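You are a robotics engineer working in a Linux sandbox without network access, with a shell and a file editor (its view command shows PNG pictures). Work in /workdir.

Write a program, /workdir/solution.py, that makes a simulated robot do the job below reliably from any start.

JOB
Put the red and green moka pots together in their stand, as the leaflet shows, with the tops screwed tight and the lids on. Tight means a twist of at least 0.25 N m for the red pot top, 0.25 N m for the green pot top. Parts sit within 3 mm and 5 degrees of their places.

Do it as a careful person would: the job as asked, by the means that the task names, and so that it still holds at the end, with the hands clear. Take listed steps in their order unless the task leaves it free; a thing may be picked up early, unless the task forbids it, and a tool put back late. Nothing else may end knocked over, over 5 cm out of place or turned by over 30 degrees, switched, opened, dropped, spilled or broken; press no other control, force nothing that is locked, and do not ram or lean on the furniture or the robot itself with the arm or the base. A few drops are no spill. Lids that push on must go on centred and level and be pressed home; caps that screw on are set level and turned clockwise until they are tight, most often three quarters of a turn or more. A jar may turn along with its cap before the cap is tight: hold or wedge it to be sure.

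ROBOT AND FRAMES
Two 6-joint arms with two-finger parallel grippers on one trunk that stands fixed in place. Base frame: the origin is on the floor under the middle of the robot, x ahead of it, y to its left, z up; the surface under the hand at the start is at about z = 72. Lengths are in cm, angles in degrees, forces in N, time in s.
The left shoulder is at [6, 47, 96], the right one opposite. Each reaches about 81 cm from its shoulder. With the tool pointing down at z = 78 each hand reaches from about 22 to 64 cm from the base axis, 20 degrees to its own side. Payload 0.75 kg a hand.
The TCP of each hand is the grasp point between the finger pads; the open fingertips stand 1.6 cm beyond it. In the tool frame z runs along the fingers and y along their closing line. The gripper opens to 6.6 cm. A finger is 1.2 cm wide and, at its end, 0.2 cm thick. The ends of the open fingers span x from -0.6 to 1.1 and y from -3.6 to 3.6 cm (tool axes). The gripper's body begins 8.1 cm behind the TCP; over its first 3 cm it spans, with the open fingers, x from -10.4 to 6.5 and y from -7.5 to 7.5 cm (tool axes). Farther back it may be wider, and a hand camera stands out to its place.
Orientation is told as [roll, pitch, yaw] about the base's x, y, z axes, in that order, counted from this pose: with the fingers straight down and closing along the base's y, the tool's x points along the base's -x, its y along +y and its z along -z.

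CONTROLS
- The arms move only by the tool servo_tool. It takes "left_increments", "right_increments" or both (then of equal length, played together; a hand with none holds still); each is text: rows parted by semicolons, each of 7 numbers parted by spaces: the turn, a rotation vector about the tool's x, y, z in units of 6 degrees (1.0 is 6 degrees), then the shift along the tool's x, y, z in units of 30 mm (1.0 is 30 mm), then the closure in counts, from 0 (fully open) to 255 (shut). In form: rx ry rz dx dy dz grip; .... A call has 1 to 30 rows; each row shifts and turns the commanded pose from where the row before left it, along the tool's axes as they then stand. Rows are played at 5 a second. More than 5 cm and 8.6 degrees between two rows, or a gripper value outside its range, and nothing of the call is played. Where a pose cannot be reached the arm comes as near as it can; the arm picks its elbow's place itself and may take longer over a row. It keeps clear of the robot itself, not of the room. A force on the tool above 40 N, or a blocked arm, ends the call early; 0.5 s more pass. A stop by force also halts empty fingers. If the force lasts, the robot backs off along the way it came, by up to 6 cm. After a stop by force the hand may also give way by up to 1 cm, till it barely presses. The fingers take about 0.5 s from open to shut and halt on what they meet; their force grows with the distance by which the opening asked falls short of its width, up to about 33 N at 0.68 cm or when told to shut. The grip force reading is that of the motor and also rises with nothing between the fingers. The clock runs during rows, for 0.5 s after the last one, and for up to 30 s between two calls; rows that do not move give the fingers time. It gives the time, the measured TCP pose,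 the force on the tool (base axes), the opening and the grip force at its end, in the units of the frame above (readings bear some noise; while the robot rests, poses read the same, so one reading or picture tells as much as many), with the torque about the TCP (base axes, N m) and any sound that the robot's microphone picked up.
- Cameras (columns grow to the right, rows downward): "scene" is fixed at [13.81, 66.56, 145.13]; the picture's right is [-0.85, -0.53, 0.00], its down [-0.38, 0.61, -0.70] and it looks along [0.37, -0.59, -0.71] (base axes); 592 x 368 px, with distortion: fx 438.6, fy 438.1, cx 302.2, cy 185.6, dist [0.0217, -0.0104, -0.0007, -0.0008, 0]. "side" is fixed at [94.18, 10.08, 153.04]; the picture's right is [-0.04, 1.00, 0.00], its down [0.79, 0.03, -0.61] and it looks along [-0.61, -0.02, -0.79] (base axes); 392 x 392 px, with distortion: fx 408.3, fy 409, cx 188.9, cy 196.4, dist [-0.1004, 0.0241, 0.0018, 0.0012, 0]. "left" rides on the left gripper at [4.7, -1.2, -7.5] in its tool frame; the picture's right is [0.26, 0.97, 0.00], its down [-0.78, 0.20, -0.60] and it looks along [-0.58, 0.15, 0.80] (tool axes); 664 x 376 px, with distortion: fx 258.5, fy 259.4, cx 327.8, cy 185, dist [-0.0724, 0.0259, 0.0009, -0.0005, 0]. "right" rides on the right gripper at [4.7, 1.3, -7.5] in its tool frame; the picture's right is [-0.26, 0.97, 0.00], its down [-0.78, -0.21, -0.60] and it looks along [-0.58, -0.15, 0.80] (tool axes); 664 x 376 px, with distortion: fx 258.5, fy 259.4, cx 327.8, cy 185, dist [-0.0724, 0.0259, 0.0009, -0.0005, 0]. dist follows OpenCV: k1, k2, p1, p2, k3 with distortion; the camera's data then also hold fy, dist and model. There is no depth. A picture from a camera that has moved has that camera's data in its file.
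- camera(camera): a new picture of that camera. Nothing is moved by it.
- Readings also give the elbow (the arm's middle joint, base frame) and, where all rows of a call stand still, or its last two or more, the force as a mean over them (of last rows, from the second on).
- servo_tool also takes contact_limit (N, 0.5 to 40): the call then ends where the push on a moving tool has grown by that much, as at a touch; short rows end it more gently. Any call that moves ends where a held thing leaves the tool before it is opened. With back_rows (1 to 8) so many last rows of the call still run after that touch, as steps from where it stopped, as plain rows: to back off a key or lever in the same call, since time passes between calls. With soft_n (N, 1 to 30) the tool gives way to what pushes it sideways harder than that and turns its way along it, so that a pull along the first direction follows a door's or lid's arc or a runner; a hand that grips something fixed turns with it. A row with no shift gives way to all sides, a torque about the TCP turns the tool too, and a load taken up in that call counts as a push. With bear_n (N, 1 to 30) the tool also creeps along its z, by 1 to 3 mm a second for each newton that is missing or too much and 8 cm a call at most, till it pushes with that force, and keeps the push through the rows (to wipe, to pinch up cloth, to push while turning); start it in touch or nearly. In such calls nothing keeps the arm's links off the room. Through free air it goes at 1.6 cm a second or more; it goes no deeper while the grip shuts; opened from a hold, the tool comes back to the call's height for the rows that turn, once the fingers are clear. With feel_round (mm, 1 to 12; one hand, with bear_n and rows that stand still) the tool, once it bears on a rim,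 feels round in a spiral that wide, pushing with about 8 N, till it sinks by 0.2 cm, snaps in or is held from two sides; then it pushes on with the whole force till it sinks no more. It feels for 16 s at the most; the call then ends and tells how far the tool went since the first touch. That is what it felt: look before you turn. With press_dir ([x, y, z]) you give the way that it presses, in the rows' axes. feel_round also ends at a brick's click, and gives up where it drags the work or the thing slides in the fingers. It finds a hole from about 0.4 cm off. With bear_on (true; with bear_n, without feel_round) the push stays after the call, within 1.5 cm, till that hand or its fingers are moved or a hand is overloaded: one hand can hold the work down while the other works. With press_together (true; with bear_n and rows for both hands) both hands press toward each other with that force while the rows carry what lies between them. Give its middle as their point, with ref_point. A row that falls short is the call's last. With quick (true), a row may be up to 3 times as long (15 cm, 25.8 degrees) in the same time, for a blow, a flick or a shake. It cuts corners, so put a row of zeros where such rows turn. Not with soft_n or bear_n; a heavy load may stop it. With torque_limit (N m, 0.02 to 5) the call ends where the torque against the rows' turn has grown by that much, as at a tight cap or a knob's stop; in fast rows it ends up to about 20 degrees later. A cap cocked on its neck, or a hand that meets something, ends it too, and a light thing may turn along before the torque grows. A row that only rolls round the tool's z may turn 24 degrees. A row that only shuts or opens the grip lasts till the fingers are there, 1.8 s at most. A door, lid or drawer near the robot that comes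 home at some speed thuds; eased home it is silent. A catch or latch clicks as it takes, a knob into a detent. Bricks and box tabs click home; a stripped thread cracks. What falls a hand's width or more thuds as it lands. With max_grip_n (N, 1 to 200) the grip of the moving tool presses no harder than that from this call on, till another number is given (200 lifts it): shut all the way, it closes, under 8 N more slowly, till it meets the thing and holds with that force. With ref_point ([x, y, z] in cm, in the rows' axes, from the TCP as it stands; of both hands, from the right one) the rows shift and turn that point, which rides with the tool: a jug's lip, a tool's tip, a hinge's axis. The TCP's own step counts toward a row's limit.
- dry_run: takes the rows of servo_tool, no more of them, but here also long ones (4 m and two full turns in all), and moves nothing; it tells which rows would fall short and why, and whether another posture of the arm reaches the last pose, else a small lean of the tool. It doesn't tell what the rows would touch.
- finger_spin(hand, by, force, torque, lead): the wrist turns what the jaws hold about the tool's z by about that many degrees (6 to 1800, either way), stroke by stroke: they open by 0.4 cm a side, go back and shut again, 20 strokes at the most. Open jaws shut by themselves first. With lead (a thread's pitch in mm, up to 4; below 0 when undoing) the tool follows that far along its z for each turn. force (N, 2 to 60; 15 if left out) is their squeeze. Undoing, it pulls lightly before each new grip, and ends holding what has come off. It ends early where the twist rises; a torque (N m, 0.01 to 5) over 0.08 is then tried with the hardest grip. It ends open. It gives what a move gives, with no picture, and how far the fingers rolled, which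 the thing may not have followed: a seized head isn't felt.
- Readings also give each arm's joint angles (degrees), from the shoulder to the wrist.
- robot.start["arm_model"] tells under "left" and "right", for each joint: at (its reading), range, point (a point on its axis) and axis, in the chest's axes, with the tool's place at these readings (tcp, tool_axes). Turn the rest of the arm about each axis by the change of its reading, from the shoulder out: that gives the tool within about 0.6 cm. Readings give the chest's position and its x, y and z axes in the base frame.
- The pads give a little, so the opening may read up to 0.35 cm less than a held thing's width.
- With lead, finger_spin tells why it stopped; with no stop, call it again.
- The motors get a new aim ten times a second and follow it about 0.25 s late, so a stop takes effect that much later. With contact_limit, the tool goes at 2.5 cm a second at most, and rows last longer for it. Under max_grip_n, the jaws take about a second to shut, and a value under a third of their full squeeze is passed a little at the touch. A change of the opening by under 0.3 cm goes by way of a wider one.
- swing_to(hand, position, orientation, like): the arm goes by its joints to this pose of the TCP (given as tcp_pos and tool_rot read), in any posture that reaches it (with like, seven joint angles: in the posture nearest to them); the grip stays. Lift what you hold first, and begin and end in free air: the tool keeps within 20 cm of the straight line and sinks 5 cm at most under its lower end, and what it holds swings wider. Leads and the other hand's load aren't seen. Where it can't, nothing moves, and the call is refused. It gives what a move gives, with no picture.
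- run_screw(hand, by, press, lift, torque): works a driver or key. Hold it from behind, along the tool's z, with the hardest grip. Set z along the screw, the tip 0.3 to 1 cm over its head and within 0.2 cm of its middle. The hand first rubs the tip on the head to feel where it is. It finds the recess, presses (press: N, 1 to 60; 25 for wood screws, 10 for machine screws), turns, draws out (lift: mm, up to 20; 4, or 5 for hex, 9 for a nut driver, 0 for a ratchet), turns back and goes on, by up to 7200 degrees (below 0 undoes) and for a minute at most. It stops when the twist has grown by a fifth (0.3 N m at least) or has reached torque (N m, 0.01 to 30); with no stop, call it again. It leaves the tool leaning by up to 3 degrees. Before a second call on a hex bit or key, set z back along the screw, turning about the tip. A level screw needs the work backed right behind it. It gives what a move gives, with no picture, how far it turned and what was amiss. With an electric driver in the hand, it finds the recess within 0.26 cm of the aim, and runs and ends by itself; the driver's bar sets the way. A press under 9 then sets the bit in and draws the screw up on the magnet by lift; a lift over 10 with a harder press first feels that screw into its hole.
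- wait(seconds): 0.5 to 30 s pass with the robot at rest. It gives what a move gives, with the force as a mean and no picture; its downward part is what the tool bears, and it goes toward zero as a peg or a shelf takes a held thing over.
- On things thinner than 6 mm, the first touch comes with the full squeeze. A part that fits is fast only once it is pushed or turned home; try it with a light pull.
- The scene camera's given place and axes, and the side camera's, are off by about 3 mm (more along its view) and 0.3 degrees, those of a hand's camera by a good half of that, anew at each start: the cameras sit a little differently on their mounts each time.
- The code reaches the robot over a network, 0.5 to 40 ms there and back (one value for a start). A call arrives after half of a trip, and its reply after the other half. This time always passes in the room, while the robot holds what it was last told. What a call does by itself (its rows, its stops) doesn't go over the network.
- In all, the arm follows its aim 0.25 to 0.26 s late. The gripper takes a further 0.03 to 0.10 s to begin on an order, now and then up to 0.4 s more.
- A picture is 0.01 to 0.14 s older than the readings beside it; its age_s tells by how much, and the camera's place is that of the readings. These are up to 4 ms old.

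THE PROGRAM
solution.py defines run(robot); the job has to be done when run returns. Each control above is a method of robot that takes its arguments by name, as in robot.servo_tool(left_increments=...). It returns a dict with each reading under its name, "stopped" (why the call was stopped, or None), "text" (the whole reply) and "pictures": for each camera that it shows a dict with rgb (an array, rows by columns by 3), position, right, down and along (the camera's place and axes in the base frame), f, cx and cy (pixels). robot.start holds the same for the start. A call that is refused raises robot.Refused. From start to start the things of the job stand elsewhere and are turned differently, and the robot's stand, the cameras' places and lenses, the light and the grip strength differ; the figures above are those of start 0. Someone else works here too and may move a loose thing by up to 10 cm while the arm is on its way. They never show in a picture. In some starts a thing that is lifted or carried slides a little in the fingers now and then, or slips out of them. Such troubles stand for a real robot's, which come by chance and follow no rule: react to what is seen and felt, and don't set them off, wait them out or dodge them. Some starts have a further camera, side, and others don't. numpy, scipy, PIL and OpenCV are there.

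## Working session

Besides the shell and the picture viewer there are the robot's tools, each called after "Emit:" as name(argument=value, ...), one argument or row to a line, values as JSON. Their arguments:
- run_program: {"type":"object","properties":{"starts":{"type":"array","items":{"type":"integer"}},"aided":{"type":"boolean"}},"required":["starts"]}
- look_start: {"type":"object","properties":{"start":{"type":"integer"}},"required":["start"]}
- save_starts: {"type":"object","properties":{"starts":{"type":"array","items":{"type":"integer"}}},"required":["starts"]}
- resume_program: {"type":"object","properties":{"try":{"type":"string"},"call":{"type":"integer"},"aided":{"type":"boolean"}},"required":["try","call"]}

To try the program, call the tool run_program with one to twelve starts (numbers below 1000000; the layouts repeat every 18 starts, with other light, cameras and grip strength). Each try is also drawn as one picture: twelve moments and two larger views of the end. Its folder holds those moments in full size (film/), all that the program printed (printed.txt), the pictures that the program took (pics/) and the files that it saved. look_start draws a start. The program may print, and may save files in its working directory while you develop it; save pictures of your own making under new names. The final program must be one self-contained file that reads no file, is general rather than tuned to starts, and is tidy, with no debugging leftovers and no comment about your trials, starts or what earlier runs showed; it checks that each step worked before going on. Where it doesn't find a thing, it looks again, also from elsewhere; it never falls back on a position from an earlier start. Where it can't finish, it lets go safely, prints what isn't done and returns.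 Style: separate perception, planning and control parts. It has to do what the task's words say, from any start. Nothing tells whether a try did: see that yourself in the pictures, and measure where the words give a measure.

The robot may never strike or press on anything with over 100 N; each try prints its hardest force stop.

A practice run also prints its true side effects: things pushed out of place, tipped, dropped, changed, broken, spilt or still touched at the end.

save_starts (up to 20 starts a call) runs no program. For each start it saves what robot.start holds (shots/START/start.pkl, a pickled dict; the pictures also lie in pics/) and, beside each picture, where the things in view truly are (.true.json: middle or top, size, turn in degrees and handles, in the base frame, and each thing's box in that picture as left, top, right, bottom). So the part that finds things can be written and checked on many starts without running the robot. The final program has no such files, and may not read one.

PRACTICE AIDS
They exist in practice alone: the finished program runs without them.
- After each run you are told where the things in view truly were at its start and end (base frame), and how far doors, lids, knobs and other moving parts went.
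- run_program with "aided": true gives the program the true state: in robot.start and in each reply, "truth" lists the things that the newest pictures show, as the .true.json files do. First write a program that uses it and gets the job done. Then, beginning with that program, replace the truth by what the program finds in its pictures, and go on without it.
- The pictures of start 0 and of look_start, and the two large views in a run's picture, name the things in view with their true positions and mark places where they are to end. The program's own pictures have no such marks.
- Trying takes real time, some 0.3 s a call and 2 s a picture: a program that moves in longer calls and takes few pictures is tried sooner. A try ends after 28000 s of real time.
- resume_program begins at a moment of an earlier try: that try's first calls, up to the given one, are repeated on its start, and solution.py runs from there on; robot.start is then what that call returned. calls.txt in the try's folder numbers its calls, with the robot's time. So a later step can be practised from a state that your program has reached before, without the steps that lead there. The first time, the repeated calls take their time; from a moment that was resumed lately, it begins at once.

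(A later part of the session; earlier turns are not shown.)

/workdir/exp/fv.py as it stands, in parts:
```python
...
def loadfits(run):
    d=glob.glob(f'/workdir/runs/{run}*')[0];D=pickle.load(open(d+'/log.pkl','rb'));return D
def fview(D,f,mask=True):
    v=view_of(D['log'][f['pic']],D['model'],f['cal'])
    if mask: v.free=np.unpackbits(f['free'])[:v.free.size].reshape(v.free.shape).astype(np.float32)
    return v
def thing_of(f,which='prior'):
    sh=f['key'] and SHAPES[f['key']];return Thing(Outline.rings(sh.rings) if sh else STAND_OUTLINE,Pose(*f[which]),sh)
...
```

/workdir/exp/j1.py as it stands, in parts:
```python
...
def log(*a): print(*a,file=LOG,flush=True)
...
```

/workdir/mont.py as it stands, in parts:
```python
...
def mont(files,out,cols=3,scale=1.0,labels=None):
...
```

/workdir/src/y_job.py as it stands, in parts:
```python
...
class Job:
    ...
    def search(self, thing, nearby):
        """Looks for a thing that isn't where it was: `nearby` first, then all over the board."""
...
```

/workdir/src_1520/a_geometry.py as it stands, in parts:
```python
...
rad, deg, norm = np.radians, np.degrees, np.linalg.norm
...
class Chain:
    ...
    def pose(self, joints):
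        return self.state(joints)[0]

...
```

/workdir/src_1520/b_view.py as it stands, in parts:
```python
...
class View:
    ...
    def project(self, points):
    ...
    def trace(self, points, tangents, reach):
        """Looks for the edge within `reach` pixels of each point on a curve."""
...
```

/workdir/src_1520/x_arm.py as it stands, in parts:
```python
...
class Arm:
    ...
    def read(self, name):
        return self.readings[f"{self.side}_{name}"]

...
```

```bash
cd /workdir && cat > exp/sinktr.py <<'E'
# sideways error (along / across the arm) during the sink of a kind of part
import re,sys,glob,numpy as np
kind=sys.argv[1]
for d in sorted(sum((glob.glob(f'/workdir/runs/{r}*') for r in sys.argv[2:]),[])):
    try: L=open(d+'/log.txt').read().split('\n')
    except: continue
    TR={}
    for l in open(d+'/trace.txt'):
        m=re.match(r"(\d+) servo_tool (\w+) .* p \[([^\]]*)\] rot \[([^\]]*)\] F \[([^\]]*)\]",l)
        if m: TR[int(m.group(1))]=(m.group(2),np.array(eval(m.group(3))),np.array(eval(m.group(5))))
    for i,l in enumerate(L):
        m=re.search(r'#(\d+)\] measure_hold/measure_hold (\w+) '+kind,l)
        if not m or i+4>=len(L) or 'line_up' not in L[i+2] or 'settle' not in L[i+3]: continue
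        n=int(m.group(1));s=re.match(r'  settle \w+ (\d+) \[([^\]]*)\]',L[i+3]);k=re.match(r'  sink left (\S+) (\d+) \[([^\]]*)\]',L[i+4])
        n0=n+1+int(s.group(1));e0=np.array([float(x) for x in s.group(2).split()])
        side,p0,_=TR[n0];h=p0[:2]-[6,47 if side=='left' else -47];h/=np.linalg.norm(h);t=np.array([-h[1],h[0]])
        out=[]
        for j in range(n0,n0+int(k.group(2))+1):
            e=TR[j][1]-p0-e0;out.append('%.2f:%+d,%+d(%.0f)'%(e[2],100*e[:2]@h,100*e[:2]@t,TR[j][2][2]))
        res=next((x for x in L[i+5:i+11] if 'SETBACK' in x or 'let_go' in x),'')
        print(d[-3:],m.group(2)[0],'gap %.2f'%(float(k.group(1))-.6),'FAIL' if 'SETBACK' in res else re.search(r' t\d+',res).group(0),' '.join(out[-9:]))
E
python3 exp/sinktr.py gasket 038 037
```

```text
136 l gap 0.15  t0 1.01:+4,+0(3) 0.99:+15,+1(4) 0.92:+9,+0(4) 0.82:-4,+1(1) 0.75:+0,+2(2) 0.56:+6,+0(4) 0.28:+9,+0(6) 0.18:+13,+1(6) 0.16:+13,+2(8)
136 s gap 0.05  t0 0.67:-10,+4(1) 0.66:-5,+3(3) 0.64:-5,+3(3) 0.27:-8,+4(2) 0.22:+7,+8(4) 0.20:+6,+7(3) 0.12:+2,+4(1) 0.10:+1,+1(4) 0.05:+7,+4(10)
140 l gap 0.25  t6 0.63:-10,-7(1) 0.63:-11,-8(-0) 0.65:-7,-14(2) 0.65:-5,-11(2) 0.51:-4,-6(1) 0.48:+26,-7(3) 0.30:+19,+2(2) 0.35:+2,+2(4) 0.24:+17,+4(7)
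140 l gap 0.57 FAIL 1.25:+0,-4(3) 1.11:+3,-6(3) 0.86:+2,-6(3) 0.55:-14,-11(3) 0.53:-14,-12(3) 0.51:-3,-13(4) 0.51:-1,-11(6) 0.55:+2,-2(6) 0.56:+7,+2(8)
140 l gap 0.03  t0 0.93:+12,+0(2) 0.64:-1,-2(3) 0.57:+0,-4(2) 0.32:-6,-6(2) 0.03:-12,-4(2) 0.05:-3,-4(4) 0.03:-2,-4(6) 0.01:+4,-3(7) 0.03:+14,-2(11)
140 s gap 0.05  t0 0.77:+13,+0(4) 0.68:+7,-7(4) 0.52:-5,-3(2) 0.25:-8,-4(2) 0.16:-12,-4(4) 0.15:-11,-5(6) 0.15:-10,-4(4) 0.05:-8,-3(6) 0.04:-6,-3(8)
142 l gap 0.08  t0 1.43:+10,-3(2) 1.45:+17,-2(2) 1.43:+18,+4(3) 1.23:+0,-5(3) 1.11:+0,-3(2) 0.90:-5,-6(3) 0.67:-7,-6(3) 0.31:+1,-3(4) 0.07:+10,-3(11)
142 s gap 0.03  t0 0.85:+11,-8(3) 0.84:+12,-9(3) 0.77:+10,-5(3) 0.72:+11,+0(4) 0.54:+0,+0(2) 0.44:-4,+0(2) 0.21:-2,-1(3) 0.04:+3,-2(5) 0.03:+6,-2(9)
143 l gap 0.01  t0 1.31:+4,-9(4) 1.18:-9,-5(0) 1.16:-3,-5(2) 1.12:+3,-5(4) 0.87:+4,-6(3) 0.61:+2,+0(3) 0.36:-1,+4(3) 0.11:-3,+3(4) 0.00:+0,+3(7)
143 s gap 0.17  t6 1.46:+2,+4(2) 1.17:-12,+2(3) 1.16:-6,-4(3) 1.10:+2,+0(3) 0.91:+2,+5(3) 0.57:+2,+7(3) 0.38:+3,+6(4) 0.17:+3,+3(8)
144 l gap 0.04  t0 1.66:+0,-2(3) 1.45:-1,+3(3) 1.10:-2,+5(4) 0.87:+1,+6(4) 0.51:+4,+3(3) 0.32:+0,+3(4) 0.11:+0,+0(4) 0.04:+4,+0(8)
144 s gap 0.50 FAIL 1.24:-1,+0(2) 1.20:+5,-2(2) 1.06:+22,+0(4) 0.99:+17,+0(3) 0.57:-3,+5(5) 0.56:-2,+6(5) 0.55:+1,+4(5) 0.53:+2,+4(7) 0.51:+5,+5(10)
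144 s gap 0.17  t7 0.56:-13,-8(1) 0.53:-4,-8(2) 0.52:-4,-8(2) 0.20:+0,-7(3) 0.20:-3,-5(3) 0.20:-2,-4(2) 0.19:+10,-1(5) 0.19:+20,+3(7) 0.18:+20,+4(10)
144 s gap 0.33 FAIL 1.48:+2,+0(2) 1.37:+0,+0(4) 1.01:-1,+1(3) 0.70:-1,+0(4) 0.52:+5,-1(5) 0.53:+10,+1(6) 0.51:+16,+2(7) 0.33:+14,+4(9)
144 s gap 0.53 FAIL 1.24:-4,+1(1) 1.19:+2,-1(2) 1.14:+20,+0(4) 1.08:+23,+1(4) 0.87:-5,+0(2) 0.63:-4,+0(3) 0.57:+10,+1(3) 0.53:+17,+3(9)
144 s gap 0.11  t0 0.97:+0,+0(2) 0.93:+2,+0(3) 0.70:+0,-10(2) 0.62:-3,-11(1) 0.44:-14,-2(1) 0.43:-12,+1(2) 0.41:+3,-2(4) 0.21:+11,-3(4) 0.11:+11,-1(10)
145 l gap 0.05  t0 1.23:+3,+14(2) 1.20:+0,+6(2) 1.02:-4,+5(4) 0.72:+0,-6(3) 0.52:+1,-8(4) 0.33:+7,-9(4) 0.19:-2,-7(3) 0.05:-2,-7(6) 0.04:+1,-4(9)
145 s gap 0.12  t0 1.56:-1,+1(2) 1.40:-4,+0(3) 1.14:+0,-2(4) 0.86:+0,+0(3) 0.56:+4,+0(4) 0.30:-2,+0(3) 0.09:-8,-1(5) 0.09:-2,+0(7) 0.11:+5,+3(10)
146 l gap 0.08  t0 0.89:+4,+14(-0) 0.90:+7,+13(3) 0.87:+7,+13(4) 0.80:+10,+6(4) 0.70:+15,+6(4) 0.50:-1,-1(3) 0.42:-2,+3(3) 0.18:+2,+3(4) 0.09:+5,+1(8)
146 s gap 0.29  t0 1.31:+0,+1(3) 0.96:-10,+15(2) 0.89:-6,+4(3) 0.88:-5,+3(3) 0.82:+8,+3(3) 0.65:+12,+3(3) 0.41:-1,+4(3) 0.31:-3,+3(6) 0.30:+0,+2(8)
147 l gap -0.04  t0 1.07:+16,+0(3) 1.00:+11,+0(2) 0.86:-1,+1(3) 0.82:-5,+6(2) 0.63:+4,+7(4) 0.31:-2,+5(4) 0.16:-4,+5(4) -0.03:-10,+0(5) -0.05:-8,+0(9)
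147 s gap -0.03  t0 1.28:+10,+5(2) 1.24:+5,-5(1) 1.05:+0,-3(2) 0.87:+3,-4(4) 0.63:+2,+1(3) 0.31:-5,+9(3) 0.11:+2,+8(3) 0.02:+1,+9(4) -0.03:+9,+8(13)
148 l gap 0.21  t0 1.27:-6,-9(2) 1.04:-11,-5(2) 1.03:+5,+3(2) 0.95:+10,+4(4) 0.82:+3,+3(4) 0.69:+5,+3(4) 0.45:-3,+4(4) 0.23:+0,+6(4) 0.20:+4,+7(8)
148 s gap 0.01  t0 0.45:-9,+0(3) 0.35:-11,+0(1) 0.22:+6,+0(2) 0.20:+10,+0(2) 0.04:+6,+9(2) 0.03:+6,+9(4) 0.02:+5,+8(4) 0.01:+6,+9(6) 0.01:+10,+9(10)
149 l gap 0.02  t0 1.53:-5,+0(2) 1.49:+1,-1(4) 1.33:+2,+0(4) 0.99:-2,+0(3) 0.72:-5,-1(3) 0.46:+2,-4(4) 0.26:+6,-4(4) 0.05:+1,-2(6) 0.03:+1,-1(8)
149 s gap -0.10  t0 1.17:+1,-1(1) 1.03:+12,+0(3) 0.91:+14,-1(4) 0.80:+8,-2(3) 0.58:+4,-1(4) 0.47:+4,-3(4) 0.13:+0,+0(1) 0.02:-5,+1(3) -0.09:-3,+1(10)
150 l gap 0.02  t0 1.18:+12,+2(3) 1.03:+0,-7(0) 0.99:+1,-5(2) 0.91:+19,-3(3) 0.70:+7,-3(4) 0.33:-3,-3(1) 0.25:-2,-2(4) 0.12:+5,-2(4) 0.01:+7,-1(9)
150 s gap 0.02  t0 1.05:+3,+9(1) 0.89:-12,+1(0) 0.69:-6,+0(2) 0.69:+7,+0(3) 0.62:+11,+1(3) 0.44:-5,+1(2) 0.06:-16,+1(3) 0.01:+0,+1(5) 0.01:+3,+2(8)
141 l gap 0.00  t0 1.19:+11,+0(2) 1.18:+10,+2(3) 1.16:+9,+2(4) 0.98:+2,+3(3) 0.78:+2,+3(4) 0.59:+1,+1(4) 0.32:+3,+0(3) 0.05:+1,+1(6) 0.01:+5,+2(12)
141 s gap 0.04  t0 0.82:+12,+0(2) 0.81:+9,+11(2) 0.81:+8,+2(2) 0.79:+7,+2(3) 0.28:-9,-10(1) 0.27:-5,-8(4) 0.12:-5,-5(2) 0.05:+5,+2(5) 0.03:+11,+3(14)
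151 l gap -0.04  t0 1.49:-6,-3(3) 1.29:-4,+2(3) 0.99:+0,+4(4) 0.82:-2,+1(4) 0.53:+0,-7(4) 0.23:+0,-3(3) 0.01:+4,-6(4) -0.04:+4,-6(6) -0.04:+5,-5(11)
151 s gap 0.03  t0 1.10:+1,+1(2) 1.02:+4,+0(4) 1.00:+10,+0(4) 0.84:+5,+0(3) 0.59:-2,+0(2) 0.44:+1,-1(4) 0.28:+1,-4(4) 0.05:-5,-4(4) 0.03:+0,-4(8)
152 l gap 0.39 FAIL 1.12:-2,+1(2) 1.10:+1,+1(3) 0.90:+3,+2(4) 0.48:-10,+11(2) 0.41:-10,+11(2) 0.40:-8,+7(3) 0.40:-6,+7(3) 0.39:+2,+4(4) 0.39:+11,-4(8)
152 l gap -0.06  t0 1.52:+4,-1(3) 1.32:-4,+5(3) 1.06:-2,+8(3) 0.83:+2,+8(2) 0.54:+4,+7(4) 0.29:+0,+8(4) -0.04:-4,+6(4) -0.06:+0,+7(7) -0.07:+1,+7(10)
152 s gap 0.11  t4 1.20:+11,+3(3) 1.17:+9,+3(3) 1.03:-4,+1(3) 0.95:+0,+3(3) 0.76:-2,+2(2) 0.40:-6,+3(2) 0.33:+2,+2(3) 0.22:+8,+3(5) 0.12:+11,+5(12)
153 l gap 0.36 FAIL 1.09:+11,-3(4) 1.07:+13,-3(3) 0.98:-1,-4(3) 0.94:+3,-4(3) 0.72:+9,-3(3) 0.63:+3,+3(3) 0.48:-3,+6(4) 0.45:+0,+5(6) 0.37:+7,+6(9)
153 l gap 0.22  t4 1.42:+0,+0(4) 1.35:+19,+7(4) 1.20:+14,+5(2) 1.18:+2,+7(2) 1.05:-1,+6(4) 0.88:+3,+5(4) 0.64:-2,+4(4) 0.31:-2,+8(4) 0.23:+4,-1(8)
153 s gap 0.37 FAIL 0.59:+21,-2(5) 0.55:+9,-6(3) 0.55:+10,-6(3) 0.54:+6,-5(5) 0.53:+8,-5(6) 0.52:+7,-5(5) 0.45:+7,-2(7) 0.41:+8,+0(7) 0.38:+8,-3(9)
153 s gap 0.34 FAIL 0.76:-8,-4(2) 0.80:+12,-1(3) 0.71:+12,-2(4) 0.66:+10,-6(3) 0.63:+8,-2(2) 0.60:+7,-1(3) 0.36:+0,+0(5) 0.34:+2,+0(5) 0.34:+2,+0(8)
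153 s gap 0.14  t0 0.64:-2,-1(3) 0.37:-1,-6(3) 0.20:-3,-8(4) 0.19:-2,-8(4) 0.19:+0,-8(3) 0.18:+2,-8(5) 0.18:+3,-8(6) 0.17:+4,-5(7) 0.14:+11,-4(8)
154 l gap -0.02  t0 1.42:-1,+2(4) 1.18:-1,+3(3) 0.96:+1,+4(3) 0.60:-6,+4(2) 0.39:-1,+4(4) 0.37:+11,-2(6) 0.25:+1,-2(4) 0.07:+0,+0(4) -0.03:+7,+2(10)
154 s gap -0.01  t0 1.18:+10,-2(4) 1.15:+7,-1(5) 0.93:+0,+0(3) 0.63:+4,+1(4) 0.38:-3,-5(4) 0.20:-7,+0(4) 0.02:-2,+1(5) -0.01:+0,+1(7) 0.01:+5,+0(9)
155 l gap 0.28  t0 1.53:-3,+1(3) 1.51:-4,-1(4) 1.34:-2,-6(3) 1.08:+1,-4(4) 0.82:+0,-4(4) 0.65:+3,-5(5) 0.32:+0,-5(4) 0.28:+2,-5(8)
155 s gap 0.59 FAIL 0.90:-1,-11(4) 0.88:-3,+0(3) 0.77:-5,+4(3) 0.66:-4,+9(4) 0.62:-5,+8(4) 0.61:-3,+8(4) 0.61:-1,+5(4) 0.59:+9,-1(6) 0.58:+16,-9(9)
155 s gap 0.42 FAIL 1.55:-2,+2(2) 1.49:-2,+0(3) 1.26:+1,-5(4) 1.06:+0,-4(3) 0.72:+0,-6(3) 0.52:+1,-7(5) 0.46:+7,-10(6) 0.42:+9,-10(11)
155 s gap 0.13  t0 0.74:-2,-2(1) 0.71:+3,-2(2) 0.61:+13,-4(2) 0.59:+17,-4(5) 0.56:+16,-5(4) 0.55:+4,-4(2) 0.40:+4,-3(3) 0.15:+2,+0(5) 0.14:+5,+0(10)
156 l gap -0.04  t0 1.46:-2,+4(4) 1.15:+1,+2(4) 0.89:+4,+4(3) 0.61:+0,-7(2) 0.31:-10,-7(3) 0.17:+0,-10(3) 0.06:+3,-10(3) -0.03:+5,-9(5) -0.05:+7,-8(10)
156 s gap 0.57 FAIL 1.48:-1,-5(2) 1.33:-2,+4(3) 1.19:+6,+3(3) 0.83:+1,+7(4) 0.68:+6,+10(5) 0.65:+7,+10(5) 0.57:+10,+7(8)
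156 s gap 0.16  t0 0.52:+14,-5(4) 0.46:+7,-6(5) 0.26:-7,-8(3) 0.16:-9,-4(4) 0.15:-9,-4(7) 0.15:-9,-4(4) 0.15:-8,-3(4) 0.17:+0,-6(6) 0.16:+4,-7(9)
157 l gap 0.02  t0 1.68:+4,+1(2) 1.51:+1,+3(4) 1.25:+0,+1(3) 0.92:+3,+3(4) 0.73:-1,+5(3) 0.43:+1,+6(4) 0.16:+5,+2(3) 0.09:+6,+3(6) 0.04:+9,+6(16)
157 s gap 0.06  t0 1.11:+3,-1(2) 1.07:+6,-1(2) 0.87:+0,+0(2) 0.78:+3,-1(4) 0.49:+5,-2(3) 0.21:+2,-4(4) 0.10:+3,-3(4) 0.07:+10,-1(8)
158 l gap -0.01  t0 1.38:-4,+1(1) 1.12:+7,+0(2) 0.99:+7,-2(0) 0.84:+3,-2(3) 0.58:+7,-1(2) 0.42:+14,-2(3) 0.21:-7,-3(2) 0.00:+1,+0(6) -0.01:+5,+0(9)
158 s gap 0.03  t0 0.86:-2,+14(2) 0.85:-1,+1(1) 0.77:+14,-1(3) 0.75:+16,-1(3) 0.70:+1,-1(2) 0.57:-2,-1(3) 0.39:+0,+4(3) 0.13:-3,+0(3) 0.03:+0,+0(8)
159 l gap -0.03  t0 0.55:-6,+0(4) 0.33:-11,+0(5) 0.26:-13,+0(5) 0.25:-13,+0(3) 0.24:+0,-3(3) 0.05:+5,-4(3) 0.01:+10,-4(5) -0.02:+8,-5(5) -0.03:+6,-4(8)
159 s gap 0.33 FAIL 0.53:-9,+7(3) 0.52:+6,+7(2) 0.48:+19,+6(2) 0.45:+16,+5(3) 0.43:+9,+7(3) 0.41:+8,+5(3) 0.39:+8,+4(5) 0.40:+4,+2(7) 0.33:+7,-5(8)
159 s gap 0.29  t7 1.03:+16,+4(2) 0.99:+12,+4(3) 0.93:-2,+4(1) 0.69:-9,+4(2) 0.68:+8,+4(3) 0.59:+5,-6(3) 0.43:+3,-6(4) 0.34:+6,-4(6) 0.29:+5,-5(9)
159 s gap 0.16  t4 1.32:+2,+4(4) 1.05:-3,+3(4) 0.78:-4,+0(3) 0.51:-12,-4(3) 0.46:-14,-4(3) 0.41:-4,-5(3) 0.36:-2,-4(4) 0.29:+0,-4(6) 0.16:+4,-5(9)
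160 l gap 0.01  t0 1.16:+6,-6(5) 1.03:+13,-6(5) 0.96:+9,-6(3) 0.89:-1,-7(4) 0.78:-1,-6(5) 0.53:+1,-7(4) 0.17:-3,-4(4) 0.02:+0,+0(7) 0.01:+2,+1(10)
160 s gap 0.47 FAIL 1.57:-5,-3(2) 1.48:+0,-4(4) 1.20:-5,-2(4) 0.95:-6,-3(4) 0.71:+1,+5(4) 0.47:-6,+5(6) 0.46:-1,+3(11)
160 s gap 0.06  t0 0.53:-17,-1(3) 0.49:-12,-2(3) 0.48:-12,-2(2) 0.40:+11,-4(4) 0.38:+11,-4(4) 0.32:+3,-7(3) 0.19:+1,-2(4) 0.09:+6,-4(6) 0.05:+13,-5(12)
161 l gap 0.01  t0 0.67:+3,-2(2) 0.53:+0,-2(3) 0.22:-12,-2(4) 0.16:-10,-4(3) 0.15:-9,-4(2) 0.15:-7,-1(3) 0.07:-2,+0(4) 0.01:+6,-1(7) 0.03:+12,+3(11)
161 s gap 0.12  t4 1.13:+7,-8(2) 1.10:+5,-2(2) 0.96:+0,+3(2) 0.67:-4,+5(3) 0.44:-6,+5(2) 0.38:+4,+5(4) 0.31:+2,+5(6) 0.22:+8,+2(7) 0.12:+12,+0(13)
```

```bash
cd /workdir; cat exp/fv.py; cat exp/pv.py; cat src/b_view.py
```

```text
"""show logged fits: fv.py RUN pic[:k] ..."""
from off import *
import glob
def loadfits(run):
    d=glob.glob(f'/workdir/runs/{run}*')[0];D=pickle.load(open(d+'/log.pkl','rb'));return D
def fview(D,f,mask=True):
    v=view_of(D['log'][f['pic']],D['model'],f['cal'])
    if mask: v.free=np.unpackbits(f['free'])[:v.free.size].reshape(v.free.shape).astype(np.float32)
    return v
def thing_of(f,which='prior'):
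    sh=f['key'] and SHAPES[f['key']];return Thing(Outline.rings(sh.rings) if sh else STAND_OUTLINE,Pose(*f[which]),sh)
if __name__=='__main__':
    D=loadfits(sys.argv[1]);ims=[];lab=[]
    for a in sys.argv[2:]:
        p,k=(list(map(int,a.split(':')))+[0])[:2];f=[f for f in D['fits'] if f['pic']==p][k];v=fview(D,f);t=thing_of(f,'fit')
        o=Outline(t.outline.points[::2],t.outline.tangents[::2]);o=Outline(o.points[v.sees(t.pose.to_world(o.points))],None)
        ims.append(cv2.resize(draw(v,o,t.pose,3,half=85 if t.shape else 170),(510,510)));lab.append(f'{a} {t} {f["support"]:.2f}')
    mont(ims,'/workdir/v/m.png',min(3,len(ims)),1,lab)
"""show logged pictures: pv.py RUN ids"""
from fv import *
D=loadfits(sys.argv[1]);ids=list(map(int,sys.argv[2:]))
mont([D['log'][i]['pic']['rgb'][:,:,::-1].copy() for i in ids],'/workdir/v/m.png',2,1,ids)
# ======================================================================================
# Perception: pictures and edges
# ======================================================================================

# Outline of the finger on the tool's +y side, with y counted from its pad.
FINGER_OUTLINE = np.array(
    [(x, y, 1.65) for x in (-0.6, 0.8) for y in (0.0, 0.3)]
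    + [(x, y, -3.7) for x in (-2.9, 1.3) for y in (0.3, 2.2)]
    + [(1.9, 1.2, -3.7), (1.9, 2.6, -3.7)]
    + [(x, y, -6.0) for x in (-3.5, 1.6) for y in (0.3, 4.0)])


def sample(image, pixels):
    """Bilinear samples of an image at an array of (column, row) places."""
    flat = np.asarray(pixels, np.float32).reshape(-1, 2)
    padded = np.vstack([flat, np.zeros((-len(flat) % 512, 2), np.float32)]).reshape(-1, 512, 2)
    values = cv2.remap(image, padded, None, cv2.INTER_LINEAR, borderMode=cv2.BORDER_CONSTANT)
    values = values.reshape(-1, *image.shape[2:])[:len(flat)]
    return values.reshape(pixels.shape[:-1] + image.shape[2:])


class View:
    """A picture and the camera that took it."""

    def __init__(self, picture):
        self.rgb = np.ascontiguousarray(picture["rgb"])
        self.focal = np.array([picture["f"], picture.get("fy", picture["f"])], float)
        self.middle = np.array([picture["cx"], picture["cy"]], float)
        self.distortion = np.array(picture.get("dist", np.zeros(5)), float)
        axes = nearest_rotation(np.array([picture[k] for k in ("right", "down", "along")]).T)
        self.camera = Pose(np.array(picture["position"], float), axes)
        self.tone = cv2.GaussianBlur(self.rgb.astype(np.float32) / 255, (0, 0), 0.6) ** 0.7
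        self.free = np.zeros(self.rgb.shape[:2], np.float32)  # 1 where the picture shows the room
        self.free[4:-4, 4:-4] = 1

    def hide(self, points):
        """Leaves the convex thing with these corner points out of the picture's free part."""
        hull = cv2.convexHull(self.project(points).round().astype(np.int32))
        cv2.fillConvexPoly(self.free, hull, 0)
        cv2.polylines(self.free, [hull], True, 0, 6)

    def project(self, points):
        local = self.camera.to_local(points)
        depth = np.maximum(local[..., 2], 0.05)
        x, y = local[..., 0] / depth, local[..., 1] / depth
        r2 = np.minimum(x * x + y * y, 9.0)
        k1, k2, p1, p2, k3 = self.distortion
        gain = 1 + r2 * (k1 + r2 * (k2 + r2 * k3))
        bent = np.stack([x * gain + 2 * p1 * x * y + p2 * (r2 + 2 * x * x),
                         y * gain + p1 * (r2 + 2 * y * y) + 2 * p2 * x * y], -1)
        return np.clip(bent * self.focal + self.middle, -4000, 4000)

    def undistort(self, pixels):
        matrix = np.diag(np.r_[self.focal, 1.0])
        matrix[:2, 2] = self.middle
        pixels = np.asarray(pixels, float).reshape(-1, 1, 2)
        flat = cv2.undistortPointsIter(pixels, matrix, self.distortion, None, None, (3, 30, 1e-8))
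        return flat.reshape(-1, 2)

    def sees(self, points):
        return sample(self.free, self.project(points)) > 0.99

    def normals(self, points, tangents):
        """Pixels of points on a curve and the curve's normals in the picture."""
        pixels = self.project(points)
        along = self.project(points + 0.01 * tangents) - pixels
        along /= norm(along, axis=-1, keepdims=True) + 1e-12
        return pixels, np.stack([-along[..., 1], along[..., 0]], -1)

    def trace(self, points, tangents, reach):
        """Looks for the edge within `reach` pixels of each point on a curve."""
        pixels, normals = self.normals(points, tangents)
        steps = np.arange(-reach - 0.75, reach + 0.8, 0.25)
        profile = sample(self.tone, pixels[:, None] + steps[:, None] * normals[:, None])
        change, steps = profile[:, 4:] - profile[:, :-4], steps[2:-2]
        strength = norm(change, axis=2)
        peak = np.zeros(strength.shape, bool)
        peak[:, 1:-1] = (strength[:, 1:-1] >= strength[:, :-2]) & (strength[:, 1:-1] > strength[:, 2:])
        merit = peak * np.sqrt(strength) * np.exp(-0.5 * (steps / reach) ** 2)
        rows, best = np.arange(len(points)), np.clip(merit.argmax(1), 1, len(steps) - 2)
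        before, top, after = (strength[rows, best + k] for k in (-1, 0, 1))
        fine = np.clip(0.5 * (before - after) / (before - 2 * top + after - 1e-9), -1, 1)
        visible = sample(self.free, pixels) > 0.99
        found = visible & (merit.max(1) > 0)
        slope = np.stack([((self.project(points + 0.01 * axis) - pixels) * normals).sum(1) / 0.01
                          for axis in np.eye(3)], 1)
        glare = visible & (profile.min(axis=(1, 2)) > 0.97)
        return Trace(steps[best] + 0.25 * fine, slope, top * found, np.sign(change[rows, best].sum(1)), visible, glare)


class HandView(View):
    """A hand camera's picture, with the arm's readings when it was taken."""

    def __init__(self, picture, side, joints, read_tool, opening):
        super().__init__(picture)
        self.side, self.joints, self.tool = side, joints, read_tool
        self.mount = Pose(read_tool.to_local(self.camera.point), read_tool.axes.T @ self.camera.axes)
        for sign in (1, -1):
            self.hide(read_tool.to_world((FINGER_OUTLINE + [0, opening / 2, 0]) * [1, sign, 1]))


@dataclass
class Trace:
    offset: np.ndarray    # pixels from each point to its edge
    slope: np.ndarray     # pixels that the point moves that way for a cm along x, y and z
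    strength: np.ndarray
    sign: np.ndarray      # 1 where the picture gets brighter that way
    visible: np.ndarray
    glare: np.ndarray     # where the picture is too bright to show an edge


def edge_weights(strength, miss, reach):
    return strength ** 2 / (strength ** 2 + 0.04 ** 2) / (1 + (miss / (0.4 * reach)) ** 2) ** 2


@dataclass
class Outline:
    """Edges of a thing as points with tangents, in the thing's own frame."""
    points: np.ndarray
    tangents: np.ndarray

    @staticmethod
    def rings(rings, spacing=0.2):
        points, tangents = [], []
        for radius, height in rings:
            count = max(16, int(2 * np.pi * radius / spacing))
            angle = np.arange(count) * 2 * np.pi / count
            cos, sin, one = np.cos(angle), np.sin(angle), np.ones(count)
            points.append(np.c_[radius * cos, radius * sin, height * one])
            tangents.append(np.c_[-sin, cos, 0 * one])
        return Outline(np.vstack(points), np.vstack(tangents))

    @staticmethod
    def lines(lines, spacing):
        points, tangents = [], []
        for start, end in np.array(lines, float):
            count = max(1, int(norm(end - start) / spacing))
            points.append(start + (np.arange(count)[:, None] + 0.5) / count * (end - start))
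            tangents.append(np.tile(unit(end - start), (count, 1)))
        return Outline(np.vstack(points), np.vstack(tangents))

    @staticmethod
    def rectangle(length, width, height, spacing):
        corners = np.array([(1, 1, 1), (-1, 1, 1), (-1, -1, 1), (1, -1, 1)]) * [length / 2, width / 2, height]
        return Outline.lines(list(zip(corners, np.roll(corners, -1, 0))), spacing)

    def shifted(self, shift):
        return Outline(self.points + shift, self.tangents)

    def shown(self, pose, eye):
        """The points and tangents that a thing in this pose shows to an eye; for these edges, to any eye."""
        return pose.to_world(self.points), self.tangents @ pose.axes.T

    def __add__(self, other):
        return Outline(np.vstack([self.points, other.points]), np.vstack([self.tangents, other.tangents]))


@dataclass
class Fit:
    pose: Pose
    support: float  # share of the visible outline that lies on an edge
    seen: float     # share of the outline that is visible


def edge_scores(views, points, tangents):
    """How well each row of points, with their tangents, lies on edges in the views."""
    total, count = 0.0, 0.25 * points.shape[1]
    for view in views:
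        pixels, normals = view.normals(points, tangents)
        soft = cv2.GaussianBlur(view.tone, (0, 0), 1.0)
        slope_x, slope_y = (sample(cv2.Sobel(soft, -1, *order), pixels) for order in ((1, 0), (0, 1)))
        across = norm(slope_x * normals[..., :1] + slope_y * normals[..., 1:], axis=-1)
        along = norm(slope_x * normals[..., 1:] - slope_y * normals[..., :1], axis=-1)
        visible = sample(view.free, pixels) > 0.99
        total += (visible * (across - 2 * along).clip(0) / (across + 0.25)).sum(1)
        count += visible.sum(1)
    return total / count


def search_outline(view, outline, pose, span, step=0.07):
    """The few level shifts of `pose`, within `span`, at which the outline lies best on edges."""
    ticks = np.arange(-span, span + 1e-6, step)
    shifts = np.stack(np.meshgrid(ticks, ticks, [0.0]), -1).reshape(-1, 1, 3)
    points, tangents = outline.shown(pose, view.camera.point)
    scores = edge_scores([view], points[::2] + shifts, tangents[::2])
    peaks = scores * (scores == ndimage.maximum_filter(scores.reshape(len(ticks), -1), 3).ravel())
    return [pose.shifted(shift) for shift in shifts[np.argsort(-peaks)[:3], 0]]


def fit_outline(views, outline, pose, spread, reaches=(4, 3, 2, 1.5, 1.5)):
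    """Refines `pose` so that the outline lies on the edges in the views.

    `spread` is how far the pose may be off: three shifts and three turns along its own axes.
    Bright things bleed into dark ones in a picture; that shift is fitted along with the pose.
    """
    start, bleed = pose, 0.1
    frame = np.kron(np.eye(2), start.axes)
    prior = np.zeros((7, 7))
    prior[:6, :6] = frame @ np.diag(1 / np.square(spread)) @ frame.T
    prior[6, 6] = 1 / 0.1 ** 2
    for reach in reaches:
        curves = [outline.shown(pose, view.camera.point) for view in views]
        traces = [view.trace(*curve, reach) for view, curve in zip(views, curves)]
        rows = np.vstack([np.c_[trace.slope, np.cross(points - pose.point, trace.slope), -trace.sign]
                          for trace, (points, _) in zip(traces, curves)])
        offset = np.concatenate([trace.offset for trace in traces])
        strength = np.concatenate([trace.strength for trace in traces])
        wanted = np.r_[pose.error_to(start), 0.1]
        step = np.r_[np.zeros(6), bleed]
        for _ in range(4):
            weighted = rows.T * edge_weights(strength, offset - rows @ step, reach)
            step = np.linalg.solve(weighted @ rows + prior, weighted @ offset + prior @ wanted)
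        pose, bleed = Pose(pose.point + step[:3], turn(step[3:6]) @ pose.axes), step[6]
    visible = np.concatenate([trace.visible for trace in traces])
    hits = (np.abs(offset - rows @ step) < 0.6) & (strength > 0.025)
    glare = sum(trace.glare.sum() for trace in traces)
    return Fit(pose, hits.sum() / max(visible.sum() - 0.7 * glare, 1), visible.mean())
```

```bash
cd /workdir && sed -n '/^def measure/,$p' src/d_detect.py | head -90; python3 exp/sinktr.py plate 038 037 | cut -c1-22,80-220
```

```text
def measure(view, thing, span=1.2, rise=0.1, tilt=0.005, askew=False):
    """The pose of a thing that is about where it is thought to be, or None if it isn't there.

    It may be `span` to the side, about `rise` higher or lower, and tilted by about `tilt`. With
    `askew` it may also have swung in the fingers, or hang by one side on the rim of the part under it.
    """
    def fits(start, tilt, reaches=(3, 2.5, 2, 1.5, 1.5)):
        spread = [1, 1, rise, tilt, tilt, 1e-3 if thing.shape else 0.03]
        return [fit_outline([view], thing.outline, pose, spread, reaches)
                for pose in [start, *search_outline(view, thing.outline, start, span)]]

    def merit(fit):
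        miss = thing.pose.error_to(fit.pose)
        return fit.support - 0.1 * norm(miss[:3]) - 0.5 * norm(miss[3:])

    found = fits(thing.pose, tilt)
    if askew and max(found, key=merit).support < GOOD_SUPPORT:
        for pose in (thing.pose.shifted(UP * rise * share) for share in (-2.6, -1.3, 0.0)):
            found += fits(pose, tilt) + fits(pose, tilt, (7, 5, 4, 3, 2, 1.5, 1.5))
        for way in range(0, 360, 60):
            found += fits(thing.pose.turned(level(rad(way)) * rad(7), thing.middle).shifted(UP * 0.2), 0.06)
    fit = max(found, key=merit)
    return fit.pose if fit.seen > 0.1 and fit.support > LEAST_SUPPORT else None


136 l gap 0.06  t0 1.7:-5,+7(3) 0.46:-7,+6(4) 0.27:-5,+6(4) 0.08:-1,+6(5) 0.07:+1,+6(9)
136 s gap -0.05  t0 0..02:+0,+4(0) -0.05:+0,+5(4) -0.04:+23,+6(7) -0.06:+21,+5(5) -0.07:+21,+4(7)
140 l gap 0.05  t0 1.1:+0,-4(3) 0.32:+0,-4(3) 0.13:+3,-3(3) 0.08:+2,-4(5) 0.06:+4,-4(8)
140 s gap 0.11  t0 0.423:+4,+3(4) 0.17:+8,-2(6) 0.15:+8,-2(6) 0.15:+8,-1(7) 0.14:+6,-1(8)
142 l gap -0.02  t0 1.0.67:+1,+0(4) 0.44:+7,+0(5) 0.23:+0,-5(4) 0.06:+4,-5(5) -0.03:+5,-7(12)
142 s gap 0.25  t0 0.7.68:+15,-3(2) 0.65:+13,-3(2) 0.58:+8,-1(3) 0.30:+0,-4(3) 0.25:+5,-1(8)
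143 l gap -0.03  t0 1.4:+0,-5(4) 0.41:+3,+5(4) 0.12:+3,+6(4) 0.03:+8,+8(7) -0.02:+11,+8(10)
143 s gap 0.24  t7 0.20.26:+10,+5(6) 0.25:+8,+3(4) 0.24:+9,+4(6) 0.24:+9,+3(7) 0.23:+10,+2(9)
144 l gap 0.07  t0 1.274:+10,-4(3) 0.56:+0,-8(4) 0.45:-4,-5(2) 0.23:-9,-1(4) 0.08:-6,+1(8)
144 s gap 0.02  t0 0.3.18:+21,+0(2) 0.05:-1,-2(2) 0.05:-2,-3(3) 0.05:+16,-7(5) 0.01:+20,-8(10)
145 l gap -0.02  t0 1.1:+2,-4(3) 0.49:-3,-3(4) 0.14:+1,+4(4) 0.01:-2,+3(6) -0.02:+0,+3(12)
145 s gap -0.11  t0 0..13:-2,-10(3) 0.09:-1,-2(3) -0.04:+3,-1(4) -0.08:+6,-2(7) -0.12:+18,-2(9)
146 l gap 0.05  t0 0.838:+3,+9(2) 0.29:-1,+6(4) 0.03:+0,+5(4) 0.01:+4,+4(7) 0.04:+13,+6(11)
146 s gap 0.03  t0 0.5:+13,+0(6) 0.02:+15,+0(4) 0.02:+15,+0(4) 0.02:+13,+0(7)
147 l gap 0.02  t0 1.402:+2,+0(3) 0.69:+0,+5(3) 0.51:+0,+5(3) 0.06:+2,+6(6) 0.03:+3,+6(10)
147 s gap 0.05  t0 0.2
148 l gap 0.04  t0 1.3:+0,-1(4) 0.36:+3,-2(3) 0.14:-3,-4(5) 0.04:+0,-5(8)
148 s gap -0.02  t0 0..02:+16,-2(6) -0.02:+16,-2(4) -0.02:+16,-2(7) -0.02:+16,-2(6) -0.03:+15,-3(9)
149 l gap -0.07  t0 1.58:-7,+0(4) 0.42:-5,-1(3) 0.17:-7,+1(3) -0.01:+13,+3(5) -0.06:+15,+3(11)
149 s gap 0.11  t0 0.85:+5,+0(6) 0.14:+0,+2(2) 0.14:+0,+2(2) 0.13:+4,+4(5) 0.11:+17,+3(11)
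150 l gap -0.02  t0 1.66:+7,-5(3) 0.28:-3,-2(2) 0.11:-4,-1(3) 0.02:-1,-2(5) -0.01:+1,-2(10)
150 s gap -0.04  t0 0..20:-9,-2(4) 0.18:-7,-1(4) -0.01:-7,-1(4) -0.03:-6,-2(7) -0.05:-3,-1(8)
141 l gap -0.01  t0 1.9:-6,-1(4) 0.45:+3,-1(4) 0.28:+0,-4(4) 0.03:-3,+0(4) -0.01:+1,+0(9)
141 s gap 0.01  t0 1.33:+4,-2(6) 0.41:-1,-7(3) 0.15:+0,-2(3) 0.03:+6,+2(5) 0.01:+7,+2(9)
151 l gap -0.04  t0 0.9:-7,-6(3) 0.02:-12,-5(1) -0.00:-10,-4(4) -0.03:+1,-3(4) -0.04:+6,-2(8)
151 s gap -0.05  t0 0.03:+6,+1(5) -0.05:+12,+3(10)
152 l gap -0.02  t0 0..64:+2,-4(2) 0.40:+3,-2(4) 0.21:+4,-2(3) 0.02:-3,+2(4) -0.02:+1,+4(9)
152 s gap 0.27  t10 0.0.34:+10,+2(7) 0.32:+12,+3(7) 0.32:+6,+3(7) 0.32:+6,+3(7) 0.27:+9,+4(11)
153 l gap 0.08  t0 1.51:+5,+3(4) 0.62:-3,+3(3) 0.50:-7,+4(4) 0.15:+2,-1(4) 0.08:+6,+0(9)
153 s gap 0.14  t0 1.1.53:-2,+0(4) 0.20:-4,-2(3) 0.12:-1,-2(6) 0.13:+7,+0(6) 0.14:+17,-2(9)
154 l gap -0.05  t0 1.5:+12,+8(4) 0.13:-4,+8(4) 0.01:+0,+9(4) -0.04:+1,+9(6) -0.04:+5,+8(10)
154 s gap -0.12  t0 0.03:-6,+5(4) -0.08:-4,+5(4) -0.13:+1,+3(5) -0.13:+4,+3(7) -0.14:+16,+2(10)
155 l gap -0.02  t0 0.8:+17,-2(5) -0.01:+16,-4(5) -0.03:+11,-4(5) -0.02:+9,-4(7) -0.03:+10,-5(10)
155 s gap 0.04  t0 1.4:+3,-6(4) 0.44:-1,-9(4) 0.18:-2,-4(4) 0.07:+6,-5(6) 0.04:+11,-3(8)
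156 l gap -0.04  t0 1.3:+4,+1(4) 0.29:+9,-1(4) 0.00:+0,+0(3) -0.03:-1,+0(6) -0.06:+2,-2(9)
156 s gap -0.08  t0 0..42:+8,+1(1) 0.22:+3,+5(2) 0.09:+0,+3(4) -0.05:+6,+3(5) -0.07:+11,+3(8)
157 l gap -0.05  t0 1..73:-4,+1(4) 0.44:-1,+1(4) 0.23:+2,+0(4) 0.06:+8,+3(6) -0.03:+10,+1(12)
157 s gap -0.04  t0 0.04:+16,+1(7)
158 l gap 0.07  t0 1.064:+4,+0(4) 0.37:+2,-2(4) 0.11:-5,-4(3) 0.07:+0,-3(5) 0.08:-2,-5(8)
158 s gap 0.12  t0 1.10.84:+8,-1(3) 0.53:-2,+0(4) 0.23:-7,-5(3) 0.16:-1,-6(6) 0.15:+3,-7(7)
159 l gap 0.02  t0 1.152:+8,-1(3) 0.39:+3,-4(3) 0.25:-1,-2(4) 0.06:+2,-3(6) 0.03:+3,-3(11)
159 s gap 0.19  t5 0.97:+4,+0(3) 0.36:+6,+0(4) 0.19:+17,+1(5) 0.18:+18,+1(5) 0.17:+16,+1(8)
160 l gap 0.05  t0 1.5:+3,-1(4) 0.39:+0,+0(4) 0.11:-4,-2(5) 0.04:+1,-3(10)
160 s gap 0.11  t0 1.3:-9,-13(4) 0.23:-6,-15(4) 0.23:-9,+0(3) 0.12:-3,+7(6) 0.10:+3,+6(10)
161 l gap -0.07  t0 1.48:+3,+5(4) 0.27:+3,+0(3) 0.07:+1,-6(4) 0.01:+2,-8(6) -0.06:+8,-8(10)
161 s gap 0.04  t0 0.35:+8,-6(4) 0.03:+1,-5(4) 0.04:+0,-4(6) 0.03:+9,-5(7) 0.02:+12,-6(9)
```

```bash
cd /workdir/exp && cat > lg.py <<'E'
"""crops of the pictures after letting go: lg.py kind RUN.."""
from fv import *
kind=sys.argv[1];size=sys.argv[2];ims=[];lab=[]
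for r in sys.argv[3:]:
    D=loadfits(r)
    for f in D['fits']:
        if f['who']=='let_go' and f['key']==(kind,size) and f['who2']=='put_in_place':
            v=fview(D,f);t=thing_of(f,'fit');c=v.project(t.pose.point).astype(int);h=56
            im=np.pad(v.rgb,((h,h),(h,h),(0,0)))[c[1]:c[1]+2*h,c[0]:c[0]+2*h,::-1]
            T=D['log'][f['pic']]['truth'][size+(' filter plate' if kind=='plate' else ' gasket')]
            ims.append(cv2.resize(im,(392,392),interpolation=cv2.INTER_CUBIC));lab.append(f"{r[-3:]} t{T['tilt']}")
mont(ims,'/workdir/v/m.png',4,1,lab)
E
python3 lg.py plate small 038_start152 038_start159 037_start143 038_start160 038_start161 038_start155 038_start153 038_start157
```

```text
(no output)
```

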